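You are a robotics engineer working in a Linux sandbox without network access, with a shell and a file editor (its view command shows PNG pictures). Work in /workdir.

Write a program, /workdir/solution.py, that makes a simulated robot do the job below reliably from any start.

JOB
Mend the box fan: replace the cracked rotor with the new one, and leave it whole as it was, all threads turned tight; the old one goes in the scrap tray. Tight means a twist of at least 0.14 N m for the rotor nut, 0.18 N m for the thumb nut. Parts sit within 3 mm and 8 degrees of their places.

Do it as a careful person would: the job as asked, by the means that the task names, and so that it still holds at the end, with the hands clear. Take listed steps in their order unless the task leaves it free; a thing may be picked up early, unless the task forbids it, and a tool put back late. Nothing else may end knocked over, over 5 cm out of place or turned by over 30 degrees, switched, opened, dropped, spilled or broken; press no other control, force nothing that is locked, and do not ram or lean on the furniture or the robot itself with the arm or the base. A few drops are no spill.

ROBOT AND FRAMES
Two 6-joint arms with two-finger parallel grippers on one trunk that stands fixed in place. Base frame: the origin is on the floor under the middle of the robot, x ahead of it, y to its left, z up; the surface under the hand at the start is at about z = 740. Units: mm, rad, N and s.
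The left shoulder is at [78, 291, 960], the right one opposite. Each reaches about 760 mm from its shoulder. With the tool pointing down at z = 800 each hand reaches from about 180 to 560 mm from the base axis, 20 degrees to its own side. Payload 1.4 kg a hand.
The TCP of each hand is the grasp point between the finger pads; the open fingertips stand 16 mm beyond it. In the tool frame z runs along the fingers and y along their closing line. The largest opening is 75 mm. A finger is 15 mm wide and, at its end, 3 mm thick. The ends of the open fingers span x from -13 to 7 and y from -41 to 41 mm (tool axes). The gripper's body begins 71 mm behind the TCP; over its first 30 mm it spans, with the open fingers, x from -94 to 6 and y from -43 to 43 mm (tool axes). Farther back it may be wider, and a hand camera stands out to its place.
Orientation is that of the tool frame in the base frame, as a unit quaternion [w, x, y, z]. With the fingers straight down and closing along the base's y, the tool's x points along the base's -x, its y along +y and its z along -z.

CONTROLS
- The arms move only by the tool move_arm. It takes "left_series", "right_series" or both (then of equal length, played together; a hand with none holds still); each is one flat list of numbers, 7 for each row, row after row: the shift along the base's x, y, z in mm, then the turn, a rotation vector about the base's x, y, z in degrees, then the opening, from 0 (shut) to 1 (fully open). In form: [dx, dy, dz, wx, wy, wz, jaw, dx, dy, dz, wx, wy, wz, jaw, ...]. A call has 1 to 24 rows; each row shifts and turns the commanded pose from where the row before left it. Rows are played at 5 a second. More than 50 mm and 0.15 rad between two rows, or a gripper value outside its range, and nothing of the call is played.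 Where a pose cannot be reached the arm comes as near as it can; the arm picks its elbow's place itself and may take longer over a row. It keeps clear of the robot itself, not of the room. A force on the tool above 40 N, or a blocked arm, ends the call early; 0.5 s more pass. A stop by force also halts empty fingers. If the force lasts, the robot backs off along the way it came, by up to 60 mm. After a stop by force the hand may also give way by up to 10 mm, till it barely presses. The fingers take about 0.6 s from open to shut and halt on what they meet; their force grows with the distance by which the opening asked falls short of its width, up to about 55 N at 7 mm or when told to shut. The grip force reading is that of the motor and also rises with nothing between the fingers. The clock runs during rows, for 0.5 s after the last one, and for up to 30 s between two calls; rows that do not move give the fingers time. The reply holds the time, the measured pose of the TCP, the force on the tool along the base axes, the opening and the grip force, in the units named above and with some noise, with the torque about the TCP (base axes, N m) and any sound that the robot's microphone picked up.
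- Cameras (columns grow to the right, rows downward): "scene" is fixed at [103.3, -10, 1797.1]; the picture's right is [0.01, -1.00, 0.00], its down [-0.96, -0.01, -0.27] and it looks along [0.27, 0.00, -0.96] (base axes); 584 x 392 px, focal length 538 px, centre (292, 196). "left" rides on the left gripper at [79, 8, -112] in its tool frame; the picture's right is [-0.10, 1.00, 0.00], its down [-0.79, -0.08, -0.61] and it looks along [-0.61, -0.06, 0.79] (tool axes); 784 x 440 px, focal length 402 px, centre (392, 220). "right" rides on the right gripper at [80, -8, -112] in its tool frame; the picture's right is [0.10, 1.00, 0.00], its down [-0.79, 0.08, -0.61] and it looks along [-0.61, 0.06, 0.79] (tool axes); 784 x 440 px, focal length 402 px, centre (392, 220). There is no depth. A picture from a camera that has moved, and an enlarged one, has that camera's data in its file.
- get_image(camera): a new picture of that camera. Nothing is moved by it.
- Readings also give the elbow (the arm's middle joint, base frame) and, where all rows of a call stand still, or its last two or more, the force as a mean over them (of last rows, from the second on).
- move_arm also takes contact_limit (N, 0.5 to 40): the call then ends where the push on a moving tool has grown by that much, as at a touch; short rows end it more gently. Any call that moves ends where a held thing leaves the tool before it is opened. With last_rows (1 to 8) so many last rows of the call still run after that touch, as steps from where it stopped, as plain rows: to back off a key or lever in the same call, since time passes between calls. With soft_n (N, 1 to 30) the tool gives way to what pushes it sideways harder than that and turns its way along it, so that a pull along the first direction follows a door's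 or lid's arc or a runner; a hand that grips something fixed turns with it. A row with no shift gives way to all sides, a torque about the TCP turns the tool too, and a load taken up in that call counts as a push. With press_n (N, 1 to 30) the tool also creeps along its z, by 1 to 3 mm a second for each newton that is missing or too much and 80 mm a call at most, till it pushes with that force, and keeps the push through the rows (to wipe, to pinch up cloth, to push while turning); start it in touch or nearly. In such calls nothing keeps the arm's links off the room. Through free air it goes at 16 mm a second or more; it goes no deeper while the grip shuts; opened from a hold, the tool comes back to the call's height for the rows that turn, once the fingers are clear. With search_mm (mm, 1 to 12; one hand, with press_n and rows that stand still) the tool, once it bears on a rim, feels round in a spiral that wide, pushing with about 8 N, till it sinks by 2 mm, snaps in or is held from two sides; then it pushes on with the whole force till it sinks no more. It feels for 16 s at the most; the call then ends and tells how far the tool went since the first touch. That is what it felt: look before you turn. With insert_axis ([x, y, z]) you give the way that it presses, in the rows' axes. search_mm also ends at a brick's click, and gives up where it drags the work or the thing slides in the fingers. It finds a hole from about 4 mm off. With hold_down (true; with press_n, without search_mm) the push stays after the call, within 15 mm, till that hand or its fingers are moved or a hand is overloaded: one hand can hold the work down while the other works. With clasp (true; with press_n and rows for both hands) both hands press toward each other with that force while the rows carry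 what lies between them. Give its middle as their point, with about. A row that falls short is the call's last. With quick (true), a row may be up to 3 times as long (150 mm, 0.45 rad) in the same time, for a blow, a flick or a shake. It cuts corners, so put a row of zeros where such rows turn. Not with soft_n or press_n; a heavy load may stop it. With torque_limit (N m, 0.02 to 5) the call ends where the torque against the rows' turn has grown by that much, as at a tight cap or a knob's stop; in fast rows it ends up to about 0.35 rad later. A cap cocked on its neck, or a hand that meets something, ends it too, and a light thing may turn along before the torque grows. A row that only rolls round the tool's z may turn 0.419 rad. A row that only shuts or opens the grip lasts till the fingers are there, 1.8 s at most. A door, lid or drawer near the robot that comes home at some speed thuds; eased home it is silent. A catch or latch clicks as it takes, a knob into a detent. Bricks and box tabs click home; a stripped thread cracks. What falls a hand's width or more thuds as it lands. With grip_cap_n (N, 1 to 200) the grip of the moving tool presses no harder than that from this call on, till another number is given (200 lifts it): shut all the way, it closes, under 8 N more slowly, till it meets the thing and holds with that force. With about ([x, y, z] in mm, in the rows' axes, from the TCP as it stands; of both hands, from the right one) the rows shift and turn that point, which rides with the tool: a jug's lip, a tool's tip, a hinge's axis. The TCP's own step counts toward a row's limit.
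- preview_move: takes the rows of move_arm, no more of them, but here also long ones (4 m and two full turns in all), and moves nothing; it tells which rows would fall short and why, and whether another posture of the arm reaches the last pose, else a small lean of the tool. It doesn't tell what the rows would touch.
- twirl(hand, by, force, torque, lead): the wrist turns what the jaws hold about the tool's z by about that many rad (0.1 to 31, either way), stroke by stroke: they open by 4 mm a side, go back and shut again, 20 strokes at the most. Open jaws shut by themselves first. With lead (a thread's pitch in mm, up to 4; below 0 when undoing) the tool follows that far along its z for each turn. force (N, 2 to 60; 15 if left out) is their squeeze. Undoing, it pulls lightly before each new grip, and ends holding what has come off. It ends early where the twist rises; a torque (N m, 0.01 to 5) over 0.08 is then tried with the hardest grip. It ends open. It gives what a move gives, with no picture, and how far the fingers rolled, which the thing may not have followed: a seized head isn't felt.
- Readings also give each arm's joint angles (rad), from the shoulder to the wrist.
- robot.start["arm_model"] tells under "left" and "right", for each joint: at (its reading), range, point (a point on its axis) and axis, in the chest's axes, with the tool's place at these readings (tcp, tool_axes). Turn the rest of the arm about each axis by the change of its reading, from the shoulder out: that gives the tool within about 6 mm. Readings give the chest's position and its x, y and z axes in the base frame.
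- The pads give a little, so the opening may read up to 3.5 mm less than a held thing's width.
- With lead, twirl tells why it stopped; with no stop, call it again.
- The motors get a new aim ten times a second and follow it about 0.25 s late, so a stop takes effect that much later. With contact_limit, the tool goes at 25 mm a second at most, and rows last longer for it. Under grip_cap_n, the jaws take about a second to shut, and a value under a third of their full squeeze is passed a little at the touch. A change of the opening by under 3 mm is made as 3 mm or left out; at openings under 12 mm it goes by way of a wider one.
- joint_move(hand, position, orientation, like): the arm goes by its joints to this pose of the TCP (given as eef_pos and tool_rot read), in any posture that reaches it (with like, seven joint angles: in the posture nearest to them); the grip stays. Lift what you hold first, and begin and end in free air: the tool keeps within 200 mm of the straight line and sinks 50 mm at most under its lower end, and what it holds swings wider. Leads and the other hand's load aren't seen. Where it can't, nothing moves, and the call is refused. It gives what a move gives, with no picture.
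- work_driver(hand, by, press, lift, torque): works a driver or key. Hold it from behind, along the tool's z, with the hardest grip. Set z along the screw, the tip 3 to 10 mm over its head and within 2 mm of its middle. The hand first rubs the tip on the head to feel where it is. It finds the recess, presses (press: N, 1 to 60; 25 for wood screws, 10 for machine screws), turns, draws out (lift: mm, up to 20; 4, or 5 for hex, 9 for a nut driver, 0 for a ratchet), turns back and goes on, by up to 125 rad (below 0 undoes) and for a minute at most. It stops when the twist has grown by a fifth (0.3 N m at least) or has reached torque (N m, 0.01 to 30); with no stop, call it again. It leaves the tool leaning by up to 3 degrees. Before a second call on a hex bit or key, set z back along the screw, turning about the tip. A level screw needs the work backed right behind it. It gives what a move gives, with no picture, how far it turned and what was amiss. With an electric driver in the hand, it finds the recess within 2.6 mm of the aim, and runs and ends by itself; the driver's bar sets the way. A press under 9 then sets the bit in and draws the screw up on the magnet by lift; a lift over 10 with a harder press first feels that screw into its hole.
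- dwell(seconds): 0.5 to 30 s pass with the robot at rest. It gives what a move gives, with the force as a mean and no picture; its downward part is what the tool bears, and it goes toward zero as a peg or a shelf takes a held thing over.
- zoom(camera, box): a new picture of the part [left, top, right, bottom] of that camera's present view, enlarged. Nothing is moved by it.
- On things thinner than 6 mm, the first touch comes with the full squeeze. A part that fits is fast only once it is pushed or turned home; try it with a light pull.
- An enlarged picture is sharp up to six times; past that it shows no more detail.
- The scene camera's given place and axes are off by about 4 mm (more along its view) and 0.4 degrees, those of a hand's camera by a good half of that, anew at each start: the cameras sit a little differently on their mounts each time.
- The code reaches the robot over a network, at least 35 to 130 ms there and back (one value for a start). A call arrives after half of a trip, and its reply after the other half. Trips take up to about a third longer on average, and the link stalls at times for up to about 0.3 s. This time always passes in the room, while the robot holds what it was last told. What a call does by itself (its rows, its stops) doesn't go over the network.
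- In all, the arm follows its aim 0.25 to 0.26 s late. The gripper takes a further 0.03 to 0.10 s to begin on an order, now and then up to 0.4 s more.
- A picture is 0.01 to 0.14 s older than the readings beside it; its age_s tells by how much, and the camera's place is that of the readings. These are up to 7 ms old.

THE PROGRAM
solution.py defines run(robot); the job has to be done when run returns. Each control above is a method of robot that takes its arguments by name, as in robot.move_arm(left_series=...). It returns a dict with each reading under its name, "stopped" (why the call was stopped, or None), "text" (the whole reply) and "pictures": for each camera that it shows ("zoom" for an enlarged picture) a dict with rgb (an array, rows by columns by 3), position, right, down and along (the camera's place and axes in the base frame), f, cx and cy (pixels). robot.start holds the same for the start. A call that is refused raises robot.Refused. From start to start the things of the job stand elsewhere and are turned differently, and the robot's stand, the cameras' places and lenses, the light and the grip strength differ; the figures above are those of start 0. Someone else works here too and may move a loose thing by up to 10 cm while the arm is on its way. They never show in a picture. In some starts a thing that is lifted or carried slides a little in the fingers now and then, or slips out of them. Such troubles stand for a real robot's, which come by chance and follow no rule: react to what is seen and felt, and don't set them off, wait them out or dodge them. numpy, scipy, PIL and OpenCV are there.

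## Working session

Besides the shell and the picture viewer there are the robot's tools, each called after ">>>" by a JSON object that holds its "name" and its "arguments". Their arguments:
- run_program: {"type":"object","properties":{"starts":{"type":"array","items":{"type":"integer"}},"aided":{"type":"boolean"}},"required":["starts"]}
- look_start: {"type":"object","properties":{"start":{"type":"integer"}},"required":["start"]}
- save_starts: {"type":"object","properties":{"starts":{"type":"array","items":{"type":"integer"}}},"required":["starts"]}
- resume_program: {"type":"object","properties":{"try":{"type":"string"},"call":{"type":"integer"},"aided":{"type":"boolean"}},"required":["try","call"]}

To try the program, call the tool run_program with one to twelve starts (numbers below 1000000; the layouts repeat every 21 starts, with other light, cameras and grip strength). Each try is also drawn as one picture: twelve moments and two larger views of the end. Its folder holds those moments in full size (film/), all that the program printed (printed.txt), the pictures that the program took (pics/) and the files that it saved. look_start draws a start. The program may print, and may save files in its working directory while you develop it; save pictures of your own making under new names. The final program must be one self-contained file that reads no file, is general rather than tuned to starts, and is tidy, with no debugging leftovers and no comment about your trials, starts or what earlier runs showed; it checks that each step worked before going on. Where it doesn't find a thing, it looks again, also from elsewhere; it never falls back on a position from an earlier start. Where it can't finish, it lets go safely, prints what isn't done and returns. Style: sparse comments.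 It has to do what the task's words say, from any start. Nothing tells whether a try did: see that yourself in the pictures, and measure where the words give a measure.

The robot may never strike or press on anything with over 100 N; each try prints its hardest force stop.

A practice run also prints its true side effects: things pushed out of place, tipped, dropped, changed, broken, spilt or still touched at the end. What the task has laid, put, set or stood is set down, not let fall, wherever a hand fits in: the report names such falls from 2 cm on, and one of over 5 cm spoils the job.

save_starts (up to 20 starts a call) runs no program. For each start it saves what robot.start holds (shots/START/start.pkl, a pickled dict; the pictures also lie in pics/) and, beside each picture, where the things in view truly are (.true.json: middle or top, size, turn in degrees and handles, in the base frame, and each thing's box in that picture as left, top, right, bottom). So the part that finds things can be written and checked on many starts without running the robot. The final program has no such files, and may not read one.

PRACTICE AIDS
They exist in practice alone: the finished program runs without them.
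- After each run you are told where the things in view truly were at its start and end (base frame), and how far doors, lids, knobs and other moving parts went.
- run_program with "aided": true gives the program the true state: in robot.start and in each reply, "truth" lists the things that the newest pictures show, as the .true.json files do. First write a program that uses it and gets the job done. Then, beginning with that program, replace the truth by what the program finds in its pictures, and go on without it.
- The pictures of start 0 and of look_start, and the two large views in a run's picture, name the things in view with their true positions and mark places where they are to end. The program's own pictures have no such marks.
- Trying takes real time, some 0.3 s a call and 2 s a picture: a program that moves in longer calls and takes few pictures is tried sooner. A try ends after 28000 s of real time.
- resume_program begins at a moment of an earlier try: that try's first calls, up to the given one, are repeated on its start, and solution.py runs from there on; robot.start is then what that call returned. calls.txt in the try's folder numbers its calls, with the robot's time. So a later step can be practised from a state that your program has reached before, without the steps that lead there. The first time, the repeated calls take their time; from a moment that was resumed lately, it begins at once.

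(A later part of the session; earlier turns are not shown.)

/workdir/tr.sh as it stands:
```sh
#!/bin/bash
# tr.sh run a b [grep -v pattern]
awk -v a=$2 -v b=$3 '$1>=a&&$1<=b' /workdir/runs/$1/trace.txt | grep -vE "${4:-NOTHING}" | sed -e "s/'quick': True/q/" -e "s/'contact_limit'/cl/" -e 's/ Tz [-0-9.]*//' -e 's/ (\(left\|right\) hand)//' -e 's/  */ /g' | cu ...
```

>>> {"name": "run_program", "arguments": {"starts": [302,310,400,401,402,403,404,405,406,407,408,409], "aided": true}}

```text
start 302: the program ran to its end; ended at 1723 s after 1109 calls; force stops 0; side effects: none; picture: runs/042_start302/film.png
truly, at the start (base frame, mm): new rotor middle [370.0, 128.0, 751.0], turned -102.0 degrees; wire guard middle [358.0, -90.0, 807.0], turned -90.0 degrees; rotor nut middle [358.0, -90.0, 792.0], turned -90.0 degrees; thumb nut middle [301.0, -33.0, 813.0], turned -90.0 degrees; thumb nut middle [415.0, -33.0, 813.0], turned -90.0 degrees; thumb nut middle [301.0, -147.0, 813.0], turned -90.0 degrees; thumb nut middle [415.0, -147.0, 813.0], turned -90.0 degrees; cracked rotor middle [358.0, -90.0, 773.0], turned -90.0 degrees; scrap tray top [418.0, -390.0, 744.0], turned -90.0 degrees; box fan case middle [358.0, -90.0, 781.0], turned -90.0 degrees; scrap tray middle [418.0, -390.0, 757.0], turned -90.0 degrees; box fan leaflet middle [629.0, 19.0, 873.0], turned -86.0 degrees
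truly, at the end (base frame, mm): new rotor middle [357.0, -91.0, 773.0], turned -124.0 degrees; wire guard middle [359.0, -91.0, 807.0], turned -90.0 degrees; rotor nut middle [357.0, -91.0, 792.0], turned -101.0 degrees; thumb nut middle [300.0, -34.0, 813.0], turned -62.0 degrees; thumb nut middle [414.0, -34.0, 813.0], turned -106.0 degrees; thumb nut middle [301.0, -148.0, 813.0], turned -165.0 degrees; thumb nut middle [415.0, -148.0, 813.0], turned -102.0 degrees; cracked rotor middle [417.0, -389.0, 755.0], turned -135.0 degrees; scrap tray top [417.0, -389.0, 744.0], turned -90.0 degrees; scrap tray middle [417.0, -389.0, 757.0], turned -90.0 degrees; box fan case middle [357.0, -91.0, 781.0], turned -90.0 degrees
  [call 637, t 997, step 12] Trouble: the third thumb nut is not where it was
  [call 701, t 1079, step 12] Trouble: the fingers did not get round the third thumb nut
  [call 729, t 1118, step 12] Trouble: the fingers did not get round the third thumb nut
  [call 757, t 1157, step 12] Trouble: the fingers did not get round the third thumb nut
  [call 783, t 1195, step 12] Trouble: the fingers did not get round the third thumb nut
  [call 806, t 1234, step 12] Trouble: the fingers did not get round the third thumb nut
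  [call 831, t 1273, step 12] Trouble: the fingers did not get round the third thumb nut
The fan is mended.
calls 1109 t 1722.8 real 2165

start 310: the program ran to its end; ended at 1433 s after 848 calls; force stops 0; side effects: none; picture: runs/042_start310/film.png
truly, at the start (base frame, mm): new rotor middle [350.0, 169.0, 751.0], turned -150.0 degrees; wire guard middle [358.0, -40.0, 807.0], turned -90.0 degrees; rotor nut middle [358.0, -40.0, 792.0], turned -90.0 degrees; thumb nut middle [301.0, 17.0, 813.0], turned -90.0 degrees; thumb nut middle [415.0, 17.0, 813.0], turned -90.0 degrees; thumb nut middle [301.0, -97.0, 813.0], turned -90.0 degrees; thumb nut middle [415.0, -97.0, 813.0], turned -90.0 degrees; cracked rotor middle [358.0, -40.0, 773.0], turned -90.0 degrees; scrap tray top [418.0, -340.0, 744.0], turned -90.0 degrees; box fan case middle [358.0, -40.0, 781.0], turned -90.0 degrees; scrap tray middle [418.0, -340.0, 757.0], turned -90.0 degrees; box fan leaflet middle [646.0, 35.0, 873.0], turned -90.0 degrees
truly, at the end (base frame, mm): new rotor middle [358.0, -40.0, 773.0], turned -169.0 degrees; wire guard middle [358.0, -40.0, 807.0], turned -89.0 degrees; rotor nut middle [358.0, -40.0, 792.0], turned -80.0 degrees; thumb nut middle [300.0, 16.0, 813.0], turned -106.0 degrees; thumb nut middle [414.0, 17.0, 813.0], turned -112.0 degrees; thumb nut middle [301.0, -98.0, 813.0], turned -112.0 degrees; thumb nut middle [415.0, -97.0, 813.0], turned -111.0 degrees; cracked rotor middle [419.0, -340.0, 755.0], turned -136.0 degrees; scrap tray top [418.0, -340.0, 744.0], turned -90.0 degrees; scrap tray middle [418.0, -340.0, 757.0], turned -90.0 degrees; box fan case middle [358.0, -40.0, 781.0], turned -89.0 degrees
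The fan is mended.
calls 848 t 1432.9 real 1791

start 400: the program ran to its end; ended at 1484 s after 904 calls; force stops 0; side effects: none; picture: runs/042_start400/film.png
truly, at the start (base frame, mm): new rotor middle [418.0, 445.0, 751.0], turned -68.0 degrees; wire guard middle [458.0, 110.0, 807.0], turned -90.0 degrees; rotor nut middle [458.0, 110.0, 792.0], turned -90.0 degrees; thumb nut middle [401.0, 167.0, 813.0], turned -90.0 degrees; thumb nut middle [515.0, 167.0, 813.0], turned -90.0 degrees; thumb nut middle [401.0, 53.0, 813.0], turned -90.0 degrees; thumb nut middle [515.0, 53.0, 813.0], turned -90.0 degrees; cracked rotor middle [458.0, 110.0, 773.0], turned -90.0 degrees; scrap tray top [518.0, -190.0, 744.0], turned -90.0 degrees; box fan case middle [458.0, 110.0, 781.0], turned -90.0 degrees; scrap tray middle [518.0, -190.0, 757.0], turned -90.0 degrees; box fan leaflet middle [726.0, 103.0, 873.0], turned -92.0 degrees
truly, at the end (base frame, mm): new rotor middle [457.0, 109.0, 773.0], turned -110.0 degrees; wire guard middle [458.0, 110.0, 807.0], turned -89.0 degrees; rotor nut middle [458.0, 110.0, 792.0], turned -79.0 degrees; thumb nut middle [400.0, 166.0, 813.0], turned -111.0 degrees; thumb nut middle [514.0, 167.0, 813.0], turned -105.0 degrees; thumb nut middle [401.0, 52.0, 813.0], turned 169.0 degrees; thumb nut middle [515.0, 53.0, 813.0], turned -172.0 degrees; cracked rotor middle [523.0, -190.0, 755.0], turned -120.0 degrees; scrap tray top [518.0, -190.0, 744.0], turned -90.0 degrees; scrap tray middle [518.0, -190.0, 757.0], turned -90.0 degrees; box fan case middle [458.0, 110.0, 781.0], turned -90.0 degrees
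The fan is mended.
calls 904 t 1484.3 real 1882

start 401: the program ran to its end; ended at 1980 s after 1278 calls; force stops 0; side effects: none; picture: runs/042_start401/film.png
truly, at the start (base frame, mm): new rotor middle [368.0, 110.0, 751.0], turned -25.0 degrees; wire guard middle [458.0, -90.0, 807.0], turned -90.0 degrees; rotor nut middle [458.0, -90.0, 792.0], turned -90.0 degrees; thumb nut middle [401.0, -33.0, 813.0], turned -90.0 degrees; thumb nut middle [515.0, -33.0, 813.0], turned -90.0 degrees; thumb nut middle [401.0, -147.0, 813.0], turned -90.0 degrees; thumb nut middle [515.0, -147.0, 813.0], turned -90.0 degrees; cracked rotor middle [458.0, -90.0, 773.0], turned -90.0 degrees; scrap tray top [518.0, -390.0, 744.0], turned -90.0 degrees; box fan case middle [458.0, -90.0, 781.0], turned -90.0 degrees; scrap tray middle [518.0, -390.0, 757.0], turned -90.0 degrees
truly, at the end (base frame, mm): new rotor middle [458.0, -90.0, 773.0], turned -39.0 degrees; wire guard middle [459.0, -89.0, 807.0], turned -91.0 degrees; rotor nut middle [458.0, -90.0, 792.0], turned -80.0 degrees; thumb nut middle [402.0, -32.0, 813.0], turned -106.0 degrees; thumb nut middle [516.0, -34.0, 813.0], turned 172.0 degrees; thumb nut middle [400.0, -146.0, 813.0], turned -109.0 degrees; thumb nut middle [514.0, -148.0, 813.0], turned -154.0 degrees; cracked rotor middle [519.0, -392.0, 755.0], turned -129.0 degrees; scrap tray top [518.0, -390.0, 744.0], turned -90.0 degrees; scrap tray middle [518.0, -390.0, 757.0], turned -90.0 degrees; box fan case middle [458.0, -90.0, 781.0], turned -91.0 degrees
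  [call 801, t 1256, step 13] Trouble: the second thumb nut is not where it was
  [call 830, t 1298, step 13] Trouble: the second thumb nut is not where it was
  [call 866, t 1359, step 13] Trouble: the second thumb nut is not where it was
  [call 902, t 1414, step 13] Trouble: the second thumb nut is not where it was
  [call 938, t 1466, step 13] Trouble: the second thumb nut is not where it was
  [call 974, t 1518, step 13] Trouble: the second thumb nut is not where it was
  [call 1010, t 1569, step 13] Trouble: the second thumb nut is not where it was
  [call 1046, t 1617, step 13] Trouble: the second thumb nut is not where it was
  [call 1083, t 1666, step 13] Trouble: the second thumb nut is not where it was
The fan is mended.
calls 1278 t 1980.0 real 2463

start 402: the program ran to its end; ended at 1349 s after 824 calls; force stops 0; side effects: none; picture: runs/042_start402/film.png
truly, at the start (base frame, mm): new rotor middle [481.0, 230.0, 751.0], turned -29.0 degrees; wire guard middle [408.0, 10.0, 807.0], turned -90.0 degrees; rotor nut middle [408.0, 10.0, 792.0], turned -90.0 degrees; thumb nut middle [351.0, 67.0, 813.0], turned -90.0 degrees; thumb nut middle [465.0, 67.0, 813.0], turned -90.0 degrees; thumb nut middle [351.0, -47.0, 813.0], turned -90.0 degrees; thumb nut middle [465.0, -47.0, 813.0], turned -90.0 degrees; cracked rotor middle [408.0, 10.0, 773.0], turned -90.0 degrees; scrap tray top [468.0, -290.0, 744.0], turned -90.0 degrees; box fan case middle [408.0, 10.0, 781.0], turned -90.0 degrees; scrap tray middle [468.0, -290.0, 757.0], turned -90.0 degrees
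truly, at the end (base frame, mm): new rotor middle [408.0, 10.0, 773.0], turned -59.0 degrees; wire guard middle [409.0, 9.0, 807.0], turned -90.0 degrees; rotor nut middle [408.0, 10.0, 792.0], turned -82.0 degrees; thumb nut middle [350.0, 66.0, 813.0], turned -111.0 degrees; thumb nut middle [464.0, 67.0, 813.0], turned -115.0 degrees; thumb nut middle [351.0, -48.0, 813.0], turned -105.0 degrees; thumb nut middle [465.0, -47.0, 813.0], turned -112.0 degrees; cracked rotor middle [468.0, -290.0, 755.0], turned -130.0 degrees; scrap tray top [468.0, -290.0, 744.0], turned -90.0 degrees; scrap tray middle [468.0, -290.0, 757.0], turned -90.0 degrees; box fan case middle [408.0, 10.0, 781.0], turned -90.0 degrees
The fan is mended.
calls 824 t 1349.1 real 1748

start 403: the program ran to its end; ended at 1439 s after 898 calls; force stops 0; side effects: none; picture: runs/042_start403/film.png
truly, at the start (base frame, mm): new rotor middle [509.0, 155.0, 751.0], turned 42.0 degrees; wire guard middle [458.0, -40.0, 807.0], turned -90.0 degrees; rotor nut middle [458.0, -40.0, 792.0], turned -90.0 degrees; thumb nut middle [401.0, 17.0, 813.0], turned -90.0 degrees; thumb nut middle [515.0, 17.0, 813.0], turned -90.0 degrees; thumb nut middle [401.0, -97.0, 813.0], turned -90.0 degrees; thumb nut middle [515.0, -97.0, 813.0], turned -90.0 degrees; cracked rotor middle [458.0, -40.0, 773.0], turned -90.0 degrees; scrap tray top [518.0, -340.0, 744.0], turned -90.0 degrees; box fan case middle [458.0, -40.0, 781.0], turned -90.0 degrees; scrap tray middle [518.0, -340.0, 757.0], turned -90.0 degrees
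truly, at the end (base frame, mm): new rotor middle [458.0, -40.0, 773.0], turned 19.0 degrees; wire guard middle [457.0, -40.0, 807.0], turned -90.0 degrees; rotor nut middle [458.0, -40.0, 792.0], turned -79.0 degrees; thumb nut middle [401.0, 17.0, 813.0], turned -111.0 degrees; thumb nut middle [515.0, 17.0, 813.0], turned 157.0 degrees; thumb nut middle [400.0, -97.0, 813.0], turned -109.0 degrees; thumb nut middle [514.0, -97.0, 813.0], turned -157.0 degrees; cracked rotor middle [520.0, -338.0, 755.0], turned -128.0 degrees; scrap tray top [518.0, -340.0, 744.0], turned -90.0 degrees; scrap tray middle [518.0, -340.0, 757.0], turned -90.0 degrees; box fan case middle [458.0, -40.0, 781.0], turned -90.0 degrees
The fan is mended.
calls 898 t 1439.1 real 1914

start 404: the program ran to its end; ended at 1465 s after 885 calls; force stops 0; side effects: none; picture: runs/042_start404/film.png
truly, at the start (base frame, mm): new rotor middle [416.0, 127.0, 751.0], turned 66.0 degrees; wire guard middle [408.0, -40.0, 807.0], turned -90.0 degrees; rotor nut middle [408.0, -40.0, 792.0], turned -90.0 degrees; thumb nut middle [351.0, 17.0, 813.0], turned -90.0 degrees; thumb nut middle [465.0, 17.0, 813.0], turned -90.0 degrees; thumb nut middle [351.0, -97.0, 813.0], turned -90.0 degrees; thumb nut middle [465.0, -97.0, 813.0], turned -90.0 degrees; cracked rotor middle [408.0, -40.0, 773.0], turned -90.0 degrees; scrap tray top [468.0, -340.0, 744.0], turned -90.0 degrees; box fan case middle [408.0, -40.0, 781.0], turned -90.0 degrees; scrap tray middle [468.0, -340.0, 757.0], turned -90.0 degrees
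truly, at the end (base frame, mm): new rotor middle [408.0, -40.0, 773.0], turned 47.0 degrees; wire guard middle [408.0, -40.0, 807.0], turned -91.0 degrees; rotor nut middle [408.0, -40.0, 792.0], turned -66.0 degrees; thumb nut middle [352.0, 18.0, 813.0], turned -124.0 degrees; thumb nut middle [466.0, 16.0, 813.0], turned 129.0 degrees; thumb nut middle [350.0, -96.0, 813.0], turned -159.0 degrees; thumb nut middle [464.0, -98.0, 813.0], turned -104.0 degrees; cracked rotor middle [470.0, -340.0, 755.0], turned -130.0 degrees; scrap tray top [468.0, -340.0, 744.0], turned -90.0 degrees; scrap tray middle [468.0, -340.0, 757.0], turned -90.0 degrees; box fan case middle [408.0, -40.0, 781.0], turned -91.0 degrees
  [call 720, t 1181, step 13] Trouble: the second thumb nut is not where it was
The fan is mended.
calls 885 t 1465.4 real 1807

start 405: the program ran to its end; ended at 1392 s after 876 calls; force stops 0; side effects: none; picture: runs/042_start405/film.png
truly, at the start (base frame, mm): new rotor middle [302.0, 187.0, 751.0], turned 84.0 degrees; wire guard middle [358.0, -40.0, 807.0], turned -90.0 degrees; rotor nut middle [358.0, -40.0, 792.0], turned -90.0 degrees; thumb nut middle [301.0, 17.0, 813.0], turned -90.0 degrees; thumb nut middle [415.0, 17.0, 813.0], turned -90.0 degrees; thumb nut middle [301.0, -97.0, 813.0], turned -90.0 degrees; thumb nut middle [415.0, -97.0, 813.0], turned -90.0 degrees; cracked rotor middle [358.0, -40.0, 773.0], turned -90.0 degrees; scrap tray top [418.0, -340.0, 744.0], turned -90.0 degrees; box fan case middle [358.0, -40.0, 781.0], turned -90.0 degrees; scrap tray middle [418.0, -340.0, 757.0], turned -90.0 degrees; box fan leaflet middle [623.0, 3.0, 873.0], turned -92.0 degrees
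truly, at the end (base frame, mm): new rotor middle [357.0, -40.0, 773.0], turned 57.0 degrees; wire guard middle [357.0, -41.0, 807.0], turned -90.0 degrees; rotor nut middle [358.0, -41.0, 792.0], turned -79.0 degrees; thumb nut middle [300.0, 16.0, 813.0], turned -103.0 degrees; thumb nut middle [414.0, 17.0, 813.0], turned -103.0 degrees; thumb nut middle [301.0, -98.0, 813.0], turned -105.0 degrees; thumb nut middle [415.0, -97.0, 813.0], turned -106.0 degrees; cracked rotor middle [417.0, -338.0, 755.0], turned -139.0 degrees; scrap tray top [418.0, -340.0, 744.0], turned -90.0 degrees; scrap tray middle [418.0, -340.0, 757.0], turned -90.0 degrees; box fan case middle [358.0, -41.0, 781.0], turned -90.0 degrees
The fan is mended.
calls 876 t 1391.8 real 1809

start 406: the program ran to its end; ended at 1541 s after 943 calls; force stops 0; side effects: none; picture: runs/042_start406/film.png
truly, at the start (base frame, mm): new rotor middle [327.0, 175.0, 751.0], turned 84.0 degrees; wire guard middle [458.0, 10.0, 807.0], turned -90.0 degrees; rotor nut middle [458.0, 10.0, 792.0], turned -90.0 degrees; thumb nut middle [401.0, 67.0, 813.0], turned -90.0 degrees; thumb nut middle [515.0, 67.0, 813.0], turned -90.0 degrees; thumb nut middle [401.0, -47.0, 813.0], turned -90.0 degrees; thumb nut middle [515.0, -47.0, 813.0], turned -90.0 degrees; cracked rotor middle [458.0, 10.0, 773.0], turned -90.0 degrees; scrap tray top [518.0, -290.0, 744.0], turned -90.0 degrees; box fan case middle [458.0, 10.0, 781.0], turned -90.0 degrees; scrap tray middle [518.0, -290.0, 757.0], turned -90.0 degrees
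truly, at the end (base frame, mm): new rotor middle [457.0, 10.0, 773.0], turned 76.0 degrees; wire guard middle [457.0, 10.0, 807.0], turned -90.0 degrees; rotor nut middle [457.0, 9.0, 792.0], turned 166.0 degrees; thumb nut middle [400.0, 67.0, 813.0], turned -110.0 degrees; thumb nut middle [514.0, 66.0, 813.0], turned 176.0 degrees; thumb nut middle [400.0, -47.0, 813.0], turned -110.0 degrees; thumb nut middle [514.0, -48.0, 813.0], turned 140.0 degrees; cracked rotor middle [519.0, -291.0, 755.0], turned -127.0 degrees; scrap tray top [518.0, -290.0, 744.0], turned -90.0 degrees; scrap tray middle [518.0, -290.0, 757.0], turned -90.0 degrees; box fan case middle [457.0, 9.0, 781.0], turned -90.0 degrees
The fan is mended.
calls 943 t 1540.7 real 1958

start 407: the program ran to its end; ended at 1446 s after 934 calls; force stops 0; side effects: none; picture: runs/042_start407/film.png
truly, at the start (base frame, mm): new rotor middle [370.0, 128.0, 751.0], turned -102.0 degrees; wire guard middle [358.0, -90.0, 807.0], turned -90.0 degrees; rotor nut middle [358.0, -90.0, 792.0], turned -90.0 degrees; thumb nut middle [301.0, -33.0, 813.0], turned -90.0 degrees; thumb nut middle [415.0, -33.0, 813.0], turned -90.0 degrees; thumb nut middle [301.0, -147.0, 813.0], turned -90.0 degrees; thumb nut middle [415.0, -147.0, 813.0], turned -90.0 degrees; cracked rotor middle [358.0, -90.0, 773.0], turned -90.0 degrees; scrap tray top [418.0, -390.0, 744.0], turned -90.0 degrees; box fan case middle [358.0, -90.0, 781.0], turned -90.0 degrees; scrap tray middle [418.0, -390.0, 757.0], turned -90.0 degrees; box fan leaflet middle [629.0, 19.0, 873.0], turned -86.0 degrees
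truly, at the end (base frame, mm): new rotor middle [358.0, -91.0, 773.0], turned -123.0 degrees; wire guard middle [359.0, -90.0, 807.0], turned -90.0 degrees; rotor nut middle [358.0, -90.0, 792.0], turned -147.0 degrees; thumb nut middle [301.0, -33.0, 813.0], turned -68.0 degrees; thumb nut middle [415.0, -34.0, 813.0], turned -115.0 degrees; thumb nut middle [300.0, -147.0, 813.0], turned -112.0 degrees; thumb nut middle [414.0, -148.0, 813.0], turned -111.0 degrees; cracked rotor middle [417.0, -391.0, 755.0], turned -137.0 degrees; scrap tray top [418.0, -390.0, 744.0], turned -90.0 degrees; scrap tray middle [418.0, -390.0, 757.0], turned -90.0 degrees; box fan case middle [358.0, -90.0, 781.0], turned -90.0 degrees
  [call 283, t 504, step 5] Trouble: stopped in row 4 (left hand): the held thing left the tool; the commanded pose is now the measured one
The fan is mended.
calls 934 t 1445.8 real 1816

start 408: the program ran to its end; ended at 1438 s after 887 calls; force stops 0; side effects: none; picture: runs/042_start408/film.png
truly, at the start (base frame, mm): new rotor middle [394.0, 146.0, 751.0], turned 110.0 degrees; wire guard middle [358.0, -40.0, 807.0], turned -90.0 degrees; rotor nut middle [358.0, -40.0, 792.0], turned -90.0 degrees; thumb nut middle [301.0, 17.0, 813.0], turned -90.0 degrees; thumb nut middle [415.0, 17.0, 813.0], turned -90.0 degrees; thumb nut middle [301.0, -97.0, 813.0], turned -90.0 degrees; thumb nut middle [415.0, -97.0, 813.0], turned -90.0 degrees; cracked rotor middle [358.0, -40.0, 773.0], turned -90.0 degrees; scrap tray top [418.0, -340.0, 744.0], turned -90.0 degrees; box fan case middle [358.0, -40.0, 781.0], turned -90.0 degrees; scrap tray middle [418.0, -340.0, 757.0], turned -90.0 degrees; box fan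 leaflet middle [675.0, -164.0, 873.0], turned -96.0 degrees
truly, at the end (base frame, mm): new rotor middle [358.0, -40.0, 773.0], turned 87.0 degrees; wire guard middle [357.0, -40.0, 807.0], turned -91.0 degrees; rotor nut middle [358.0, -40.0, 792.0], turned -76.0 degrees; thumb nut middle [301.0, 17.0, 813.0], turned -108.0 degrees; thumb nut middle [415.0, 16.0, 813.0], turned -110.0 degrees; thumb nut middle [300.0, -97.0, 813.0], turned -113.0 degrees; thumb nut middle [414.0, -98.0, 813.0], turned -105.0 degrees; cracked rotor middle [420.0, -339.0, 755.0], turned -134.0 degrees; scrap tray top [418.0, -340.0, 744.0], turned -90.0 degrees; scrap tray middle [418.0, -340.0, 757.0], turned -90.0 degrees; box fan case middle [358.0, -40.0, 781.0], turned -91.0 degrees; box fan leaflet middle [675.0, -164.0, 873.0], turned -96.0 degrees
The fan is mended.
calls 887 t 1437.5 real 1817

start 409: the program ran to its end; ended at 1461 s after 878 calls; force stops 0; side effects: none; picture: runs/042_start409/film.png
truly, at the start (base frame, mm): new rotor middle [425.0, 189.0, 751.0], turned 64.0 degrees; wire guard middle [358.0, 10.0, 807.0], turned -90.0 degrees; rotor nut middle [358.0, 10.0, 792.0], turned -90.0 degrees; thumb nut middle [301.0, 67.0, 813.0], turned -90.0 degrees; thumb nut middle [415.0, 67.0, 813.0], turned -90.0 degrees; thumb nut middle [301.0, -47.0, 813.0], turned -90.0 degrees; thumb nut middle [415.0, -47.0, 813.0], turned -90.0 degrees; cracked rotor middle [358.0, 10.0, 773.0], turned -90.0 degrees; scrap tray top [418.0, -290.0, 744.0], turned -90.0 degrees; box fan case middle [358.0, 10.0, 781.0], turned -90.0 degrees; scrap tray middle [418.0, -290.0, 757.0], turned -90.0 degrees; box fan leaflet middle [674.0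, -60.0, 873.0], turned -97.0 degrees
truly, at the end (base frame, mm): new rotor middle [358.0, 10.0, 773.0], turned 38.0 degrees; wire guard middle [358.0, 10.0, 807.0], turned -90.0 degrees; rotor nut middle [358.0, 10.0, 792.0], turned -78.0 degrees; thumb nut middle [300.0, 66.0, 813.0], turned -108.0 degrees; thumb nut middle [414.0, 67.0, 813.0], turned -111.0 degrees; thumb nut middle [301.0, -48.0, 813.0], turned -107.0 degrees; thumb nut middle [415.0, -47.0, 813.0], turned -109.0 degrees; cracked rotor middle [420.0, -291.0, 755.0], turned -131.0 degrees; scrap tray top [418.0, -290.0, 744.0], turned -90.0 degrees; scrap tray middle [418.0, -290.0, 757.0], turned -90.0 degrees; box fan case middle [358.0, 10.0, 781.0], turned -90.0 degrees
The fan is mended.
calls 878 t 1461.2 real 1939
```

```bash
cd /workdir; W=210 ./tr.sh 042_start302 632 760 | cut -c1-230
```

```text
 632 994.2 mv r 10 [-101.7 -210.3 -59. 0.2 -2.9 -132.4] jaw 48 {q} F [-0.4 -0.2 3.1] gap 47.9 0.0 
 634 995.2 look r at [ -38.1 -149.4 68. ] yaw 11 True 101/111 innov [-2.4 0.5 -0.2] [-0.1 0.1 -0.1]
 634 995.2 follow True 57/66 57/66 third thumb nut at [ -36.3 -151.5 2.1] yaw -36.5 tilt 0.0 | est-true [-1.4 -1.5 2.1] yaw -113.0 tilt 0
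 635 996.2 mv r 1 [ 2.2 -1.3 -28.8 0.1 -0.2 -0.1] jaw 48 F [0.5 0.3 1. ] gap 47.9 0.1 
 637 997.2 look r at [ -35.3 -152.7 38.3] yaw 11 True 57/62 innov [-0.4 0.3 0.1] [-0. -0. 0.1]
 637 997.2 follow False 0/66 0/68 third thumb nut at [ -36.3 -151.5 2.1] yaw -36.5 tilt 0.0 | est-true [94.6 -9.5 2.1] yaw -74.0 tilt 180
 637 997.2 !! TROUBLE the third thumb nut is not where it was
 637 997.2 >> recover
 638 998.2 mv l 1 [0. 0. 0. 0. 0. 0.] jaw 39 F [-1. 0.5 -0.8] gap 38.9 0.2 
 639 999.4 mv l 2 [ 1.6 -0.3 -0.3 0.1 -0.1 -0. ] jaw 49 F [-1.2 0.1 -1.8] gap 48.7 0.0 
 640 1000.2 mv r 1 [0. 0. 0. 0. 0. 0.] jaw 48 F [-0.6 0.1 1. ] gap 47.9 0.0 
 641 1001.1 mv r 2 [ 1.2 -1.5 0. -0.1 0.1 0.1] jaw 58 F [-1.9 0.4 0.4] gap 58.0 0.0 
 642 1002.1 mv r 2 [-0.8 -2.4 84.1 -0.1 0.2 -0.1] jaw 58 F [-0.1 -1.3 -2.8] gap 58.0 0.0 
 642 1002.1 >> put_on third thumb nut
 642 1002.1 >> search third thumb nut
 643 1003.0 mv l 1 [-2.7 0.6 1. -0.2 0.1 0. ] jaw 49 {q} F [2.5 0.5 0.2] gap 48.7 0.1 
 644 1004.0 mv r 2 [-54. -41.9 49.4 -3.7 10.3 30. ] jaw 58 {q} F [-1. 0.2 -2.4] gap 58.0 0.1 
 646 1005.1 look r at [ -92.5 -197.1 168.7] yaw 41 True 141/152 innov [-2. 1.6 0.1] [0.1 0.2 0.1]
 646 1005.1 >> examine [-133.6 -143.1 14. ]
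 647 1006.9 mv r 3 [-39.1 -20.1 -50.1 18.7 -5.8 52.5] jaw 58 {q} F [-0.7 0.7 0.8] gap 58.0 0.1 
 649 1007.9 look r at [-129.7 -213.9 121.2] yaw -267 True 128/142 innov [ 0.8 -1.2 -0.2] [-0. -0.1 -0.4]
 650 1008.8 mv r 1 [-21.1 2.3 0.2 -0.2 -0.1 -14.7] jaw 58 {q} F [ 2.2 -0.8 2.3] gap 58.0 0.0 
 652 1009.8 look r at [-150.3 -210.9 119.6] yaw 79 True 163/190 164/190 154/191 innov [-0.8 0.5 -0.3] [0.2 0.2 0.2]
 653 1011.2 mv r 2 [ 39.9 3.5 3.7 -14.8 -0.6 29.8] jaw 58 {q} F [ 1.2 -0.8 0.8] gap 58.0 0.1 
 655 1012.3 look r at [-115.2 -210.2 121.1] yaw -252 True 138/143 innov [-0.4 -0.5 0.1] [-0. -0.1 -0.1]
 655 1012.3 examine True third thumb nut at [-133.1 -142.7 20.8] yaw 178.5 tilt 180.0 | est-true [-2.1 -0.7 0.8] yaw -74.0 tilt 180 head 137
 655 1012.3 >> pick third thumb nut right -38 286.9
 656 1022.8 mv r 13 [ -22.8 66.6 -59.2 -9.9 24.5 -181.6] jaw 48 {q} F [ 0.4 -0.4 2.1] gap 47.9 0.0 
 658 1023.8 look r at [-130.4 -143.8 68.6] yaw -73 True 74/74 74/74 75/75 innov [ 4.3 -1.5 0.4] [ 0.1 -0.4 -0.2]
 658 1023.8 follow True 66/66 66/66 third thumb nut at [-132.4 -143.1 22.3] yaw 177.4 tilt 180.0 | est-true [-1.4 -1.1 2.3] yaw -74.0 tilt 180
 659 1025.0 mv r 1 [ -2.6 0.8 -27.9 -0. 0.3 0. ] jaw 48 F [ 1.1 0.2 -0.8] gap 47.9 0.0 
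 661 1026.1 look r at [-133.4 -143.4 39.9] yaw -73 True 49/49 innov [-0.6 0.5 -0. ] [-0.2 -0. 0.1]
 661 1026.1 follow True 66/66 66/66 third thumb nut at [-132.8 -143.4 23.2] yaw 178.9 tilt 180.0 | est-true [-1.8 -1.4 3.2] yaw -74.0 tilt 180
 662 1027.9 mv r 5 [ 0.1 -0.6 -21.5 -0. -0.1 -0.1] jaw 48 {cl: 14.0} F [-0.3 0.4 3.8] gap 47.9 0.1 
 664 1028.9 look r at [-132.4 -143.8 18.7] yaw -73 False 28/29 innov [ 0. 0.1 -0.1] [ 0.1 -0.1 -0.1]
 664 1028.9 follow True 57/66 56/66 third thumb nut at [-133.3 -143.2 23.4] yaw -177.5 tilt 180.0 | est-true [-2.3 -1.2 3.4] yaw -74.0 tilt 180
 665 1029.9 mv r 1 [-0.7 0.5 -0. -0.1 -0.1 0. ] jaw 48 F [-0.1 -0.9 -1.2] gap 47.9 0.0 
 666 1030.6 mv r 1 [ 0.5 -0.1 -0.1 -0.1 -0.2 -0. ] jaw 48 F [ 0.8 -0.3 -0.9] gap 47.9 0.0 
 667 1031.4 mv r 1 [ 0.5 -0.1 -0.1 -0.1 -0.2 -0. ] jaw 48 F [ 1. -1.6 -1.9] gap 47.9 0.1 
 668 1032.2 mv r 1 [-0.6 -0.1 -0.1 0.1 0.2 -0.1] jaw 48 F [-1. 1.2 1.3] gap 47.9 0.1 
 669 1033.4 mv r 2 [0. 0. 0. 0. 0. 0.] jaw 16 F [ 0.1 -1.2 0.4] gap 23.8 51.8 
 670 1034.2 mv r 1 [ 1.1 -0. 25.2 -0.1 -0.1 -0.2] jaw 16 F [ 0.3 -1.7 -3.1] gap 23.8 51.9 
 672 1035.2 look r at [-130.1 -144. 43.1] yaw -73 True 52/52 innov [ 0.6 -1. -0. ] [-0.1 -0.1 0.1]
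 672 1035.2 inspect True 37/37 hold [-0.7 0.1 -9.1] [-0.1 0.3] third thumb nut at [-130.3 -143.3 48. ] yaw -177.4 tilt 179.7 | est-true [-1.2 -1.3 3. ] yaw -75.0 tilt 179
 672 1035.2 >> park right 
 673 1036.5 mv r 2 [ 1.6 0.3 78.8 0.1 -0.2 0. ] jaw 16 F [-0.6 0.6 -3.6] gap 23.8 52.0 
 674 1040.1 mv r 14 [ 94.8 -6.2 -49.1 -54.2 -49.1 53.7] jaw 16 {'quick': False} F [-0.7 -0.9 1.7] gap 23.8 52.1 
 676 1041.2 look r at [ -35.1 -153.3 70.4] yaw -20 True 88/116 88/116 90/116 innov [-2.1 0.1 -1. ] [-0.1 0.3 0.1]
 676 1041.2 inspect True 30/37 hold [ 9. 0.1 -3.2] [55.3 -0. ] third thumb nut at [ -39.2 -151.5 70.8] yaw -114.9 tilt 105.2 | est-true [-2.2 -0.1 1.2] yaw -21.0 tilt 105
 676 1041.2 >> set_down right [ 332.5 -250. 740. ] -19.6
 677 1042.8 mv r 1 [ 1.7 -0.3 -41.9 -0.1 -0.3 -0. ] jaw 16 F [ 0.7 -0.7 3.2] gap 23.8 51.9 
 679 1043.9 look r at [ -33. -152.8 29.8] yaw -20 True 78/119 78/119 79/120 innov [ 0.4 -0. -0.7] [-0.1 -0.1 0.2]
 679 1043.9 inspect True 29/38 hold [ 9.4 0.1 -3.3] [55.4 -0. ] third thumb nut at [ -36.9 -151.2 30.1] yaw -114.7 tilt 104.7 | est-true [-1.9 -0.7 1.6] yaw -22.0 tilt 104
 680 1046.3 mv r 8 [ -0.8 -1.1 -23. -0.1 0.2 0. ] jaw 16 {cl: 10.0} F [-0.7 0.9 1.3] gap 23.8 52.2 ["stopped in row 6: the force on the tool changed by as much as was asked; the commanded pose now lies on the r
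 681 1047.3 mv r 4 [ -0.5 0.9 -11. 0.2 0.5 0.1] jaw 16 {cl: 10.0} F [0.5 0.2 1.5] gap 23.8 52.2 ["stopped in row 2: the force on the tool changed by as much as was asked; the commanded pose now lies on the row'
 682 1048.4 mv r 2 [0. 0. 0. 0. 0. 0.] jaw 42 F [-0.7 -0.4 0. ] gap 42.0 0.0 
 682 1048.4 let go third thumb nut [ -36.8 -153.3 1.2]
 682 1048.4 >> search third thumb nut
 682 1048.4 >> examine [ -36.8 -153.3 11.2]
 683 1049.8 mv r 3 [ -1.1 0. 103.9 0.2 0.8 0.1] jaw 42 F [-0.5 -1.7 -2.3] gap 42.0 0.0 
 684 1051.7 mv r 6 [-42. -60.5 -0.6 11.4 15.8 75.2] jaw 42 {q} F [-2.6 1.7 -0.7] gap 42.0 0.0 
 686 1052.7 look r at [ -79.4 -208.4 121.5] yaw 55 True 135/150 innov [-0.7 1. 0. ] [ 0.1 0. -0.1]
 687 1055.2 mv r 8 [ 32.6 131.5 1.8 -7.2 4. -134.5] jaw 42 {q} F [-3.2 -1.5 -0.4] gap 42.0 0.0 
 689 1056.3 look r at [-47.7 -84.5 121. ] yaw -79 True 87/91 innov [-0.1 0.8 -0.6] [ 0. 0. -0.4]
 690 1059.2 mv r 10 [ 24.5 -143.6 -0.5 2.3 -2.6 180.5] jaw 42 {q} F [-3.3 1.6 -0.4] gap 42.0 0.0 
 692 1060.2 look r at [ -26.4 -220.1 122.4] yaw -259 True 190/202 innov [1.7 1.1 0.3] [-0. -0.2 0.1]
 692 1060.2 examine True third thumb nut at [ -39.1 -150.1 13. ] yaw 161.2 tilt 90.1 | est-true [-0.9 0. -0.1] yaw 71.0 tilt 90 head -21
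 692 1060.2 >> pick third thumb nut right -32 -20.7
 693 1072.1 mv r 10 [ 1.1 67. -55.8 -30.8 32.4 -121.6] jaw 40 {q} F [-0.4 0.8 1.6] gap 38.9 0.1 
 695 1073.2 look r at [ -23.7 -156.3 65.8] yaw -21 True 99/116 innov [ 1.3 -0.4 -1.1] [-0.1 -0.1 -0.1]
 695 1073.2 follow True 62/78 62/78 third thumb nut at [ -39.5 -151. 14.6] yaw 155.3 tilt 90.1 | est-true [-1.2 -0.6 1.6] yaw 71.0 tilt 90
 696 1074.2 mv r 1 [ -2.2 0.2 -27.3 -0.1 0.2 0.1] jaw 40 F [-5.1 0.6 1.8] gap 38.9 0.0 
 698 1075.2 look r at [ -25.8 -156.4 37.6] yaw -21 True 74/83 innov [-0.1 -0.3 -0.4] [-0. 0.1 -0.1]
 698 1075.2 follow True 65/78 65/78 third thumb nut at [ -39.4 -151.1 15.5] yaw 152.1 tilt 90.2 | est-true [-1.1 -0.7 2.5] yaw 71.0 tilt 90
 699 1076.2 mv r 1 [-0.3 0.4 1.9 -0.1 -0.2 0.1] jaw 40 F [ 6.3 -0.8 -3.4] gap 38.9 0.0 
 700 1078.0 mv r 5 [ 0.1 0. -22.2 0. -0. 0. ] jaw 40 {cl: 14.0} F [-2.1 -0.1 1.4] gap 38.9 0.1 ["stopped in row 5: the force on the tool changed by as much as was asked; the commanded pose now lies on the row's
 701 1079.3 mv r 3 [ 2.3 1.9 -12. 0.9 -1. 0.1] jaw 40 {cl: 14.0} F [-0.5 0.5 1.3] gap 38.9 0.1 ["stopped in row 3: the force on the tool changed by as much as was asked; the commanded pose now lies on the row's
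 701 1079.3 !! TROUBLE the fingers did not get round the third thumb nut
 701 1079.3 >> recover
 702 1080.1 mv l 1 [0. 0. 0. 0. 0. 0.] jaw 49 F [-0.3 -1.9 -0.8] gap 48.7 0.1 
 703 1081.2 mv l 2 [ 0.6 0.5 -0.3 0.1 -0.1 0.1] jaw 59 F [-2.3 0. -0.5] gap 58.8 0.1 
 704 1082.0 mv r 1 [0. 0. 0. 0. 0. 0.] jaw 40 F [-1. 0.1 0.1] gap 38.9 0.1 
 705 1083.2 mv r 2 [ 0.5 0. -0.5 0.1 -0.1 -0.1] jaw 49 F [-2.8 -0.3 0.9] gap 49.0 0.0 
 706 1084.3 mv r 3 [ 0.2 0.5 92.5 -0. -0.1 0. ] jaw 49 F [ 3. 0.1 -1.1] gap 49.0 0.0 
 706 1084.3 >> put_on third thumb nut
 706 1084.3 >> search third thumb nut
 706 1084.3 >> examine [ -30.1 -154.7 15.5]
 707 1085.2 mv l 1 [-1.6 -0.2 0.4 -0.2 0.1 -0.1] jaw 59 {q} F [ 2.4 -0.7 2.7] gap 58.8 0.0 
 708 1086.7 mv r 4 [-58.4 -41.8 -0. 7.7 -38.8 61.3] jaw 49 {q} F [ 2.6 -0.2 -0.1] gap 49.0 0.0 
 710 1087.8 look r at [ -83.1 -196.2 120. ] yaw 40 True 160/174 innov [-1.1 0.6 -0.4] [ 0.1 0.2 -0.1]
 711 1090.2 mv r 7 [ 43.6 117.1 0.1 -0.2 -4.8 -119.7] jaw 49 {q} F [ 2.7 1.4 -0.8] gap 49.0 0.0 
 713 1091.2 look r at [-40.8 -84.4 121.9] yaw -79 True 75/79 innov [-0.3 0.9 -0.5] [-0. 0.1 0. ]
 714 1094.3 mv r 10 [ 23.2 -144.8 -1. 1.8 -2.5 180.1] jaw 49 {q} F [-2.3 0.4 -0.3] gap 49.0 0.0 
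 716 1095.3 look r at [ -19.7 -224. 121.3] yaw -260 True 172/189 innov [1.5 0.2 0.2] [ 0. -0.2 0.1]
 716 1095.3 examine True third thumb nut at [ -39. -150.4 12.7] yaw 160.0 tilt 90.1 | est-true [-0.8 -0.2 -0.3] yaw 71.0 tilt 90 head -20
 716 1095.3 >> pick third thumb nut right -32 -20.4
 717 1104.7 mv r 10 [ -5.5 69.8 -55.3 -31. 32.8 -120.6] jaw 39 {q} F [-5.1 0.2 2.3] gap 38.9 0.1 
 719 1105.7 look r at [ -25.2 -155.5 63.5] yaw -20 True 99/116 innov [ 1.3 -0.2 -0.1] [-0.1 -0.1 0. ]
 719 1105.7 follow True 62/78 62/78 third thumb nut at [ -39.4 -150.9 14.4] yaw 154.2 tilt 90.1 | est-true [-1. -0.4 1.4] yaw 71.0 tilt 90
 720 1106.7 mv r 1 [ -1. -0. -25.8 -0.1 0.2 -0.1] jaw 39 F [-5.1 -0.1 2.4] gap 38.9 0.1 
 722 1107.7 look r at [ -25. -156. 37.8] yaw -20 True 73/82 innov [ 0.8 0. -0. ] [-0.1 0.1 0. ]
 722 1107.7 follow True 63/77 62/77 third thumb nut at [ -39.2 -151.3 15.4] yaw 154.8 tilt 90.2 | est-true [-0.8 -0.8 2.4] yaw 71.0 tilt 90
 723 1108.7 mv r 1 [-0.7 -0.3 1.6 0. 0. -0.2] jaw 39 F [ 3. 0.2 -1. ] gap 38.9 0.0 
 724 1110.5 mv r 5 [ 0.1 0. -22.2 0. -0. 0. ] jaw 39 {cl: 14.0} F [4.6 0.7 1.2] gap 38.9 0.0 ["stopped in row 5: the force on the tool changed by as much as was asked; the commanded pose now lies on the row's l
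 725 1111.9 mv r 3 [ 1.6 1.4 -12.6 0.7 -1. 0.4] jaw 39 {cl: 14.0} F [ 1.8 -0.9 0.4] gap 38.9 0.5 ["stopped in row 3: the force on the tool changed by as much as was asked; the commanded pose now lies on the row
 726 1113.5 mv r 3 [ 3.4 1.2 -11.7 0.8 -0.6 0.3] jaw 39 {cl: 14.0} F [0.4 0.4 1.5] gap 38.9 0.2 ["stopped in row 3: the force on the tool changed by as much as was asked; the commanded pose now lies on the row'
 727 1114.9 mv r 3 [ 4.6 2.4 -13.1 0.8 -1.5 0.1] jaw 39 {cl: 14.0} F [ 2.7 -0.5 0.8] gap 38.9 0.2 ["stopped in row 3: the force on the tool changed by as much as was asked; the commanded pose now lies on the ro
 728 1116.6 mv r 4 [ 6.9 2.2 -13.4 0.9 -1.9 0.4] jaw 39 {cl: 14.0} F [-3.6 0.3 1.6] gap 38.9 0.1 ["stopped in row 4: the force on the tool changed by as much as was asked; the commanded pose now lies on the row
 729 1118.3 mv r 4 [ 8.5 2.1 -14.3 1. -2.3 0.1] jaw 39 {cl: 14.0} F [-0.5 -0.7 1.4] gap 38.9 0.0 ["stopped in row 4: the force on the tool changed by as much as was asked; the commanded pose now lies on the row
 729 1118.3 !! TROUBLE the fingers did not get round the third thumb nut
 729 1118.3 >> recover
 730 1119.0 mv l 1 [0. 0. 0. 0. 0. 0.] jaw 59 F [ 0.5 -0.4 -0.1] gap 58.8 0.0 
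 731 1120.2 mv l 2 [ 0.4 0.4 -0.2 0.1 0. 0. ] jaw 69 F [-0.2 -0.4 0. ] gap 68.9 0.0 
 732 1120.9 mv r 1 [0. 0. 0. 0. 0. 0.] jaw 39 F [ 0.8 -0.6 2.3] gap 38.9 0.4 
 733 1122.1 mv r 2 [ 0.5 0.1 -0.8 0. -0.1 0.1] jaw 49 F [0. 1. 1.] gap 49.0 0.0 
 734 1123.2 mv r 3 [ 0.6 -0.3 91.7 0. -0.3 -0.2] jaw 49 F [ 0.2 -0.3 -1.6] gap 49.0 0.0 
 734 1123.2 >> put_on third thumb nut
 734 1123.2 >> search third thumb nut
 734 1123.2 >> examine [ -29.8 -154.8 15.4]
 735 1124.1 mv l 1 [-1.1 -0.9 0.3 -0.2 -0. -0.1] jaw 69 {q} F [ 1.9 -0.5 0.1] gap 68.9 0.1 
 736 1125.5 mv r 4 [-54.1 -40.7 0. 8.9 -39.8 61.4] jaw 49 {q} F [3.2 1.4 0.5] gap 49.0 0.0 
 738 1126.6 look r at [ -85.1 -197.2 119.2] yaw 40 True 149/162 innov [-1.7 0.2 -0.2] [-0.1 0.3 0.1]
 739 1128.8 mv r 7 [ 44.7 117.8 0.6 -0.3 -4.6 -119.5] jaw 49 {q} F [-3.7 -1.4 -0.9] gap 49.0 0.1 
 741 1129.9 look r at [-40.3 -86.1 120.2] yaw -80 True 74/77 innov [-0.5 0.3 -0.6] [ 0.1 -0. -0.1]
 742 1132.8 mv r 10 [ 22.8 -144.4 -0.1 1.7 -2.4 180.2] jaw 49 {q} F [-4.2 0.2 -0.7] gap 49.0 0.0 
 744 1133.8 look r at [ -18.4 -222.1 121.3] yaw -260 True 172/189 innov [1.3 0.4 0. ] [ 0.1 -0.2 0.2]
 744 1133.8 examine True third thumb nut at [ -39.1 -150.1 12.8] yaw 157.3 tilt 90.1 | est-true [-0.8 0.1 -0.2] yaw 71.0 tilt 90 head -20
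 744 1133.8 >> pick third thumb nut right -32 -20.3
 745 1145.5 mv r 10 [ -6.6 69.5 -55.5 -30.9 32.6 -120.4] jaw 38 {q} F [ 1.5 -0.7 1.4] gap 37.8 0.0 
 747 1146.5 look r at [ -23.4 -156.5 66.7] yaw -20 True 101/117 innov [ 0.4 -0.3 -0.5] [-0.2 -0.1 0.1]
 747 1146.5 follow True 59/78 59/78 third thumb nut at [ -39.3 -150.9 14.5] yaw 152.3 tilt 90.1 | est-true [-1. -0.4 1.4] yaw 71.0 tilt 90
 748 1147.5 mv r 1 [ -1.8 0.3 -27.5 -0. 0.1 0. ] jaw 38 F [-0.6 0.4 1.9] gap 37.8 0.2 
 750 1148.5 look r at [ -25. -156.7 37.8] yaw -20 True 71/82 innov [ 0.3 -0.3 0. ] [-0. -0. 0.]
 750 1148.5 follow True 65/78 65/78 third thumb nut at [ -39.3 -151.2 15.3] yaw 149.7 tilt 90.2 | est-true [-0.9 -0.7 2.2] yaw 71.0 tilt 90
 751 1149.5 mv r 1 [-0.9 0.5 1.5 -0. 0.2 -0.1] jaw 38 F [ 2.4 -0.7 -0.6] gap 37.8 0.0 
 752 1150.2 mv r 1 [ 0.9 -0.1 0.8 -0. -0.1 -0.2] jaw 38 F [-2.1 -0.7 0.5] gap 37.8 0.0 
 753 1152.0 mv r 5 [ 0.1 0. -22.2 0. -0. 0. ] jaw 38 {cl: 14.0} F [ 3.1 -0.6 1.9] gap 37.8 0.1 ["stopped in row 5: the force on the tool changed by as much as was asked; the commanded pose now lies on the row's
 754 1153.3 mv r 3 [ 1.5 1.4 -11.6 1. -0.6 0.2] jaw 38 {cl: 14.0} F [ 1.5 -0.8 1.6] gap 37.8 0.0 ["stopped in row 3: the force on the tool changed by as much as was asked; the commanded pose now lies on the row
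 755 1154.7 mv r 3 [ 2.7 1.9 -12.4 1.1 -1.3 0.3] jaw 38 {cl: 14.0} F [-3.5 -0.6 3.1] gap 37.8 0.0 ["stopped in row 3: the force on the tool changed by as much as was asked; the commanded pose now lies on the ro
 756 1156.0 mv r 3 [ 4. 2.2 -13.8 1.3 -1.8 0.2] jaw 38 {cl: 14.0} F [1.5 0.6 0.8] gap 37.8 0.0 ["stopped in row 3: the force on the tool changed by as much as was asked; the commanded pose now lies on the row's
 757 1157.4 mv r 3 [ 5.4 2.8 -13.5 1.7 -2.4 0.2] jaw 38 {cl: 14.0} F [ 1.6 -0.1 1.7] gap 37.8 0.1 ["stopped in row 3: the force on the tool changed by as much as was asked; the commanded pose now lies on the ro
 757 1157.4 !! TROUBLE the fingers did not get round the third thumb nut
 757 1157.4 >> recover
 758 1158.2 mv l 1 [0. 0. 0. 0. 0. 0.] jaw 69 F [ 0. 0.2 -0.6] gap 68.9 0.1 
 759 1159.3 mv l 2 [ 0.2 -0. -0.3 0.1 0. -0. ] jaw 75 F [ 0. -0.6 0. ] gap 74.8 0.1 
 760 1160.0 mv r 1 [0. 0. 0. 0. 0. 0.] jaw 38 F [ 0.4 -0.2 0.9] gap 37.8 0.1 
```

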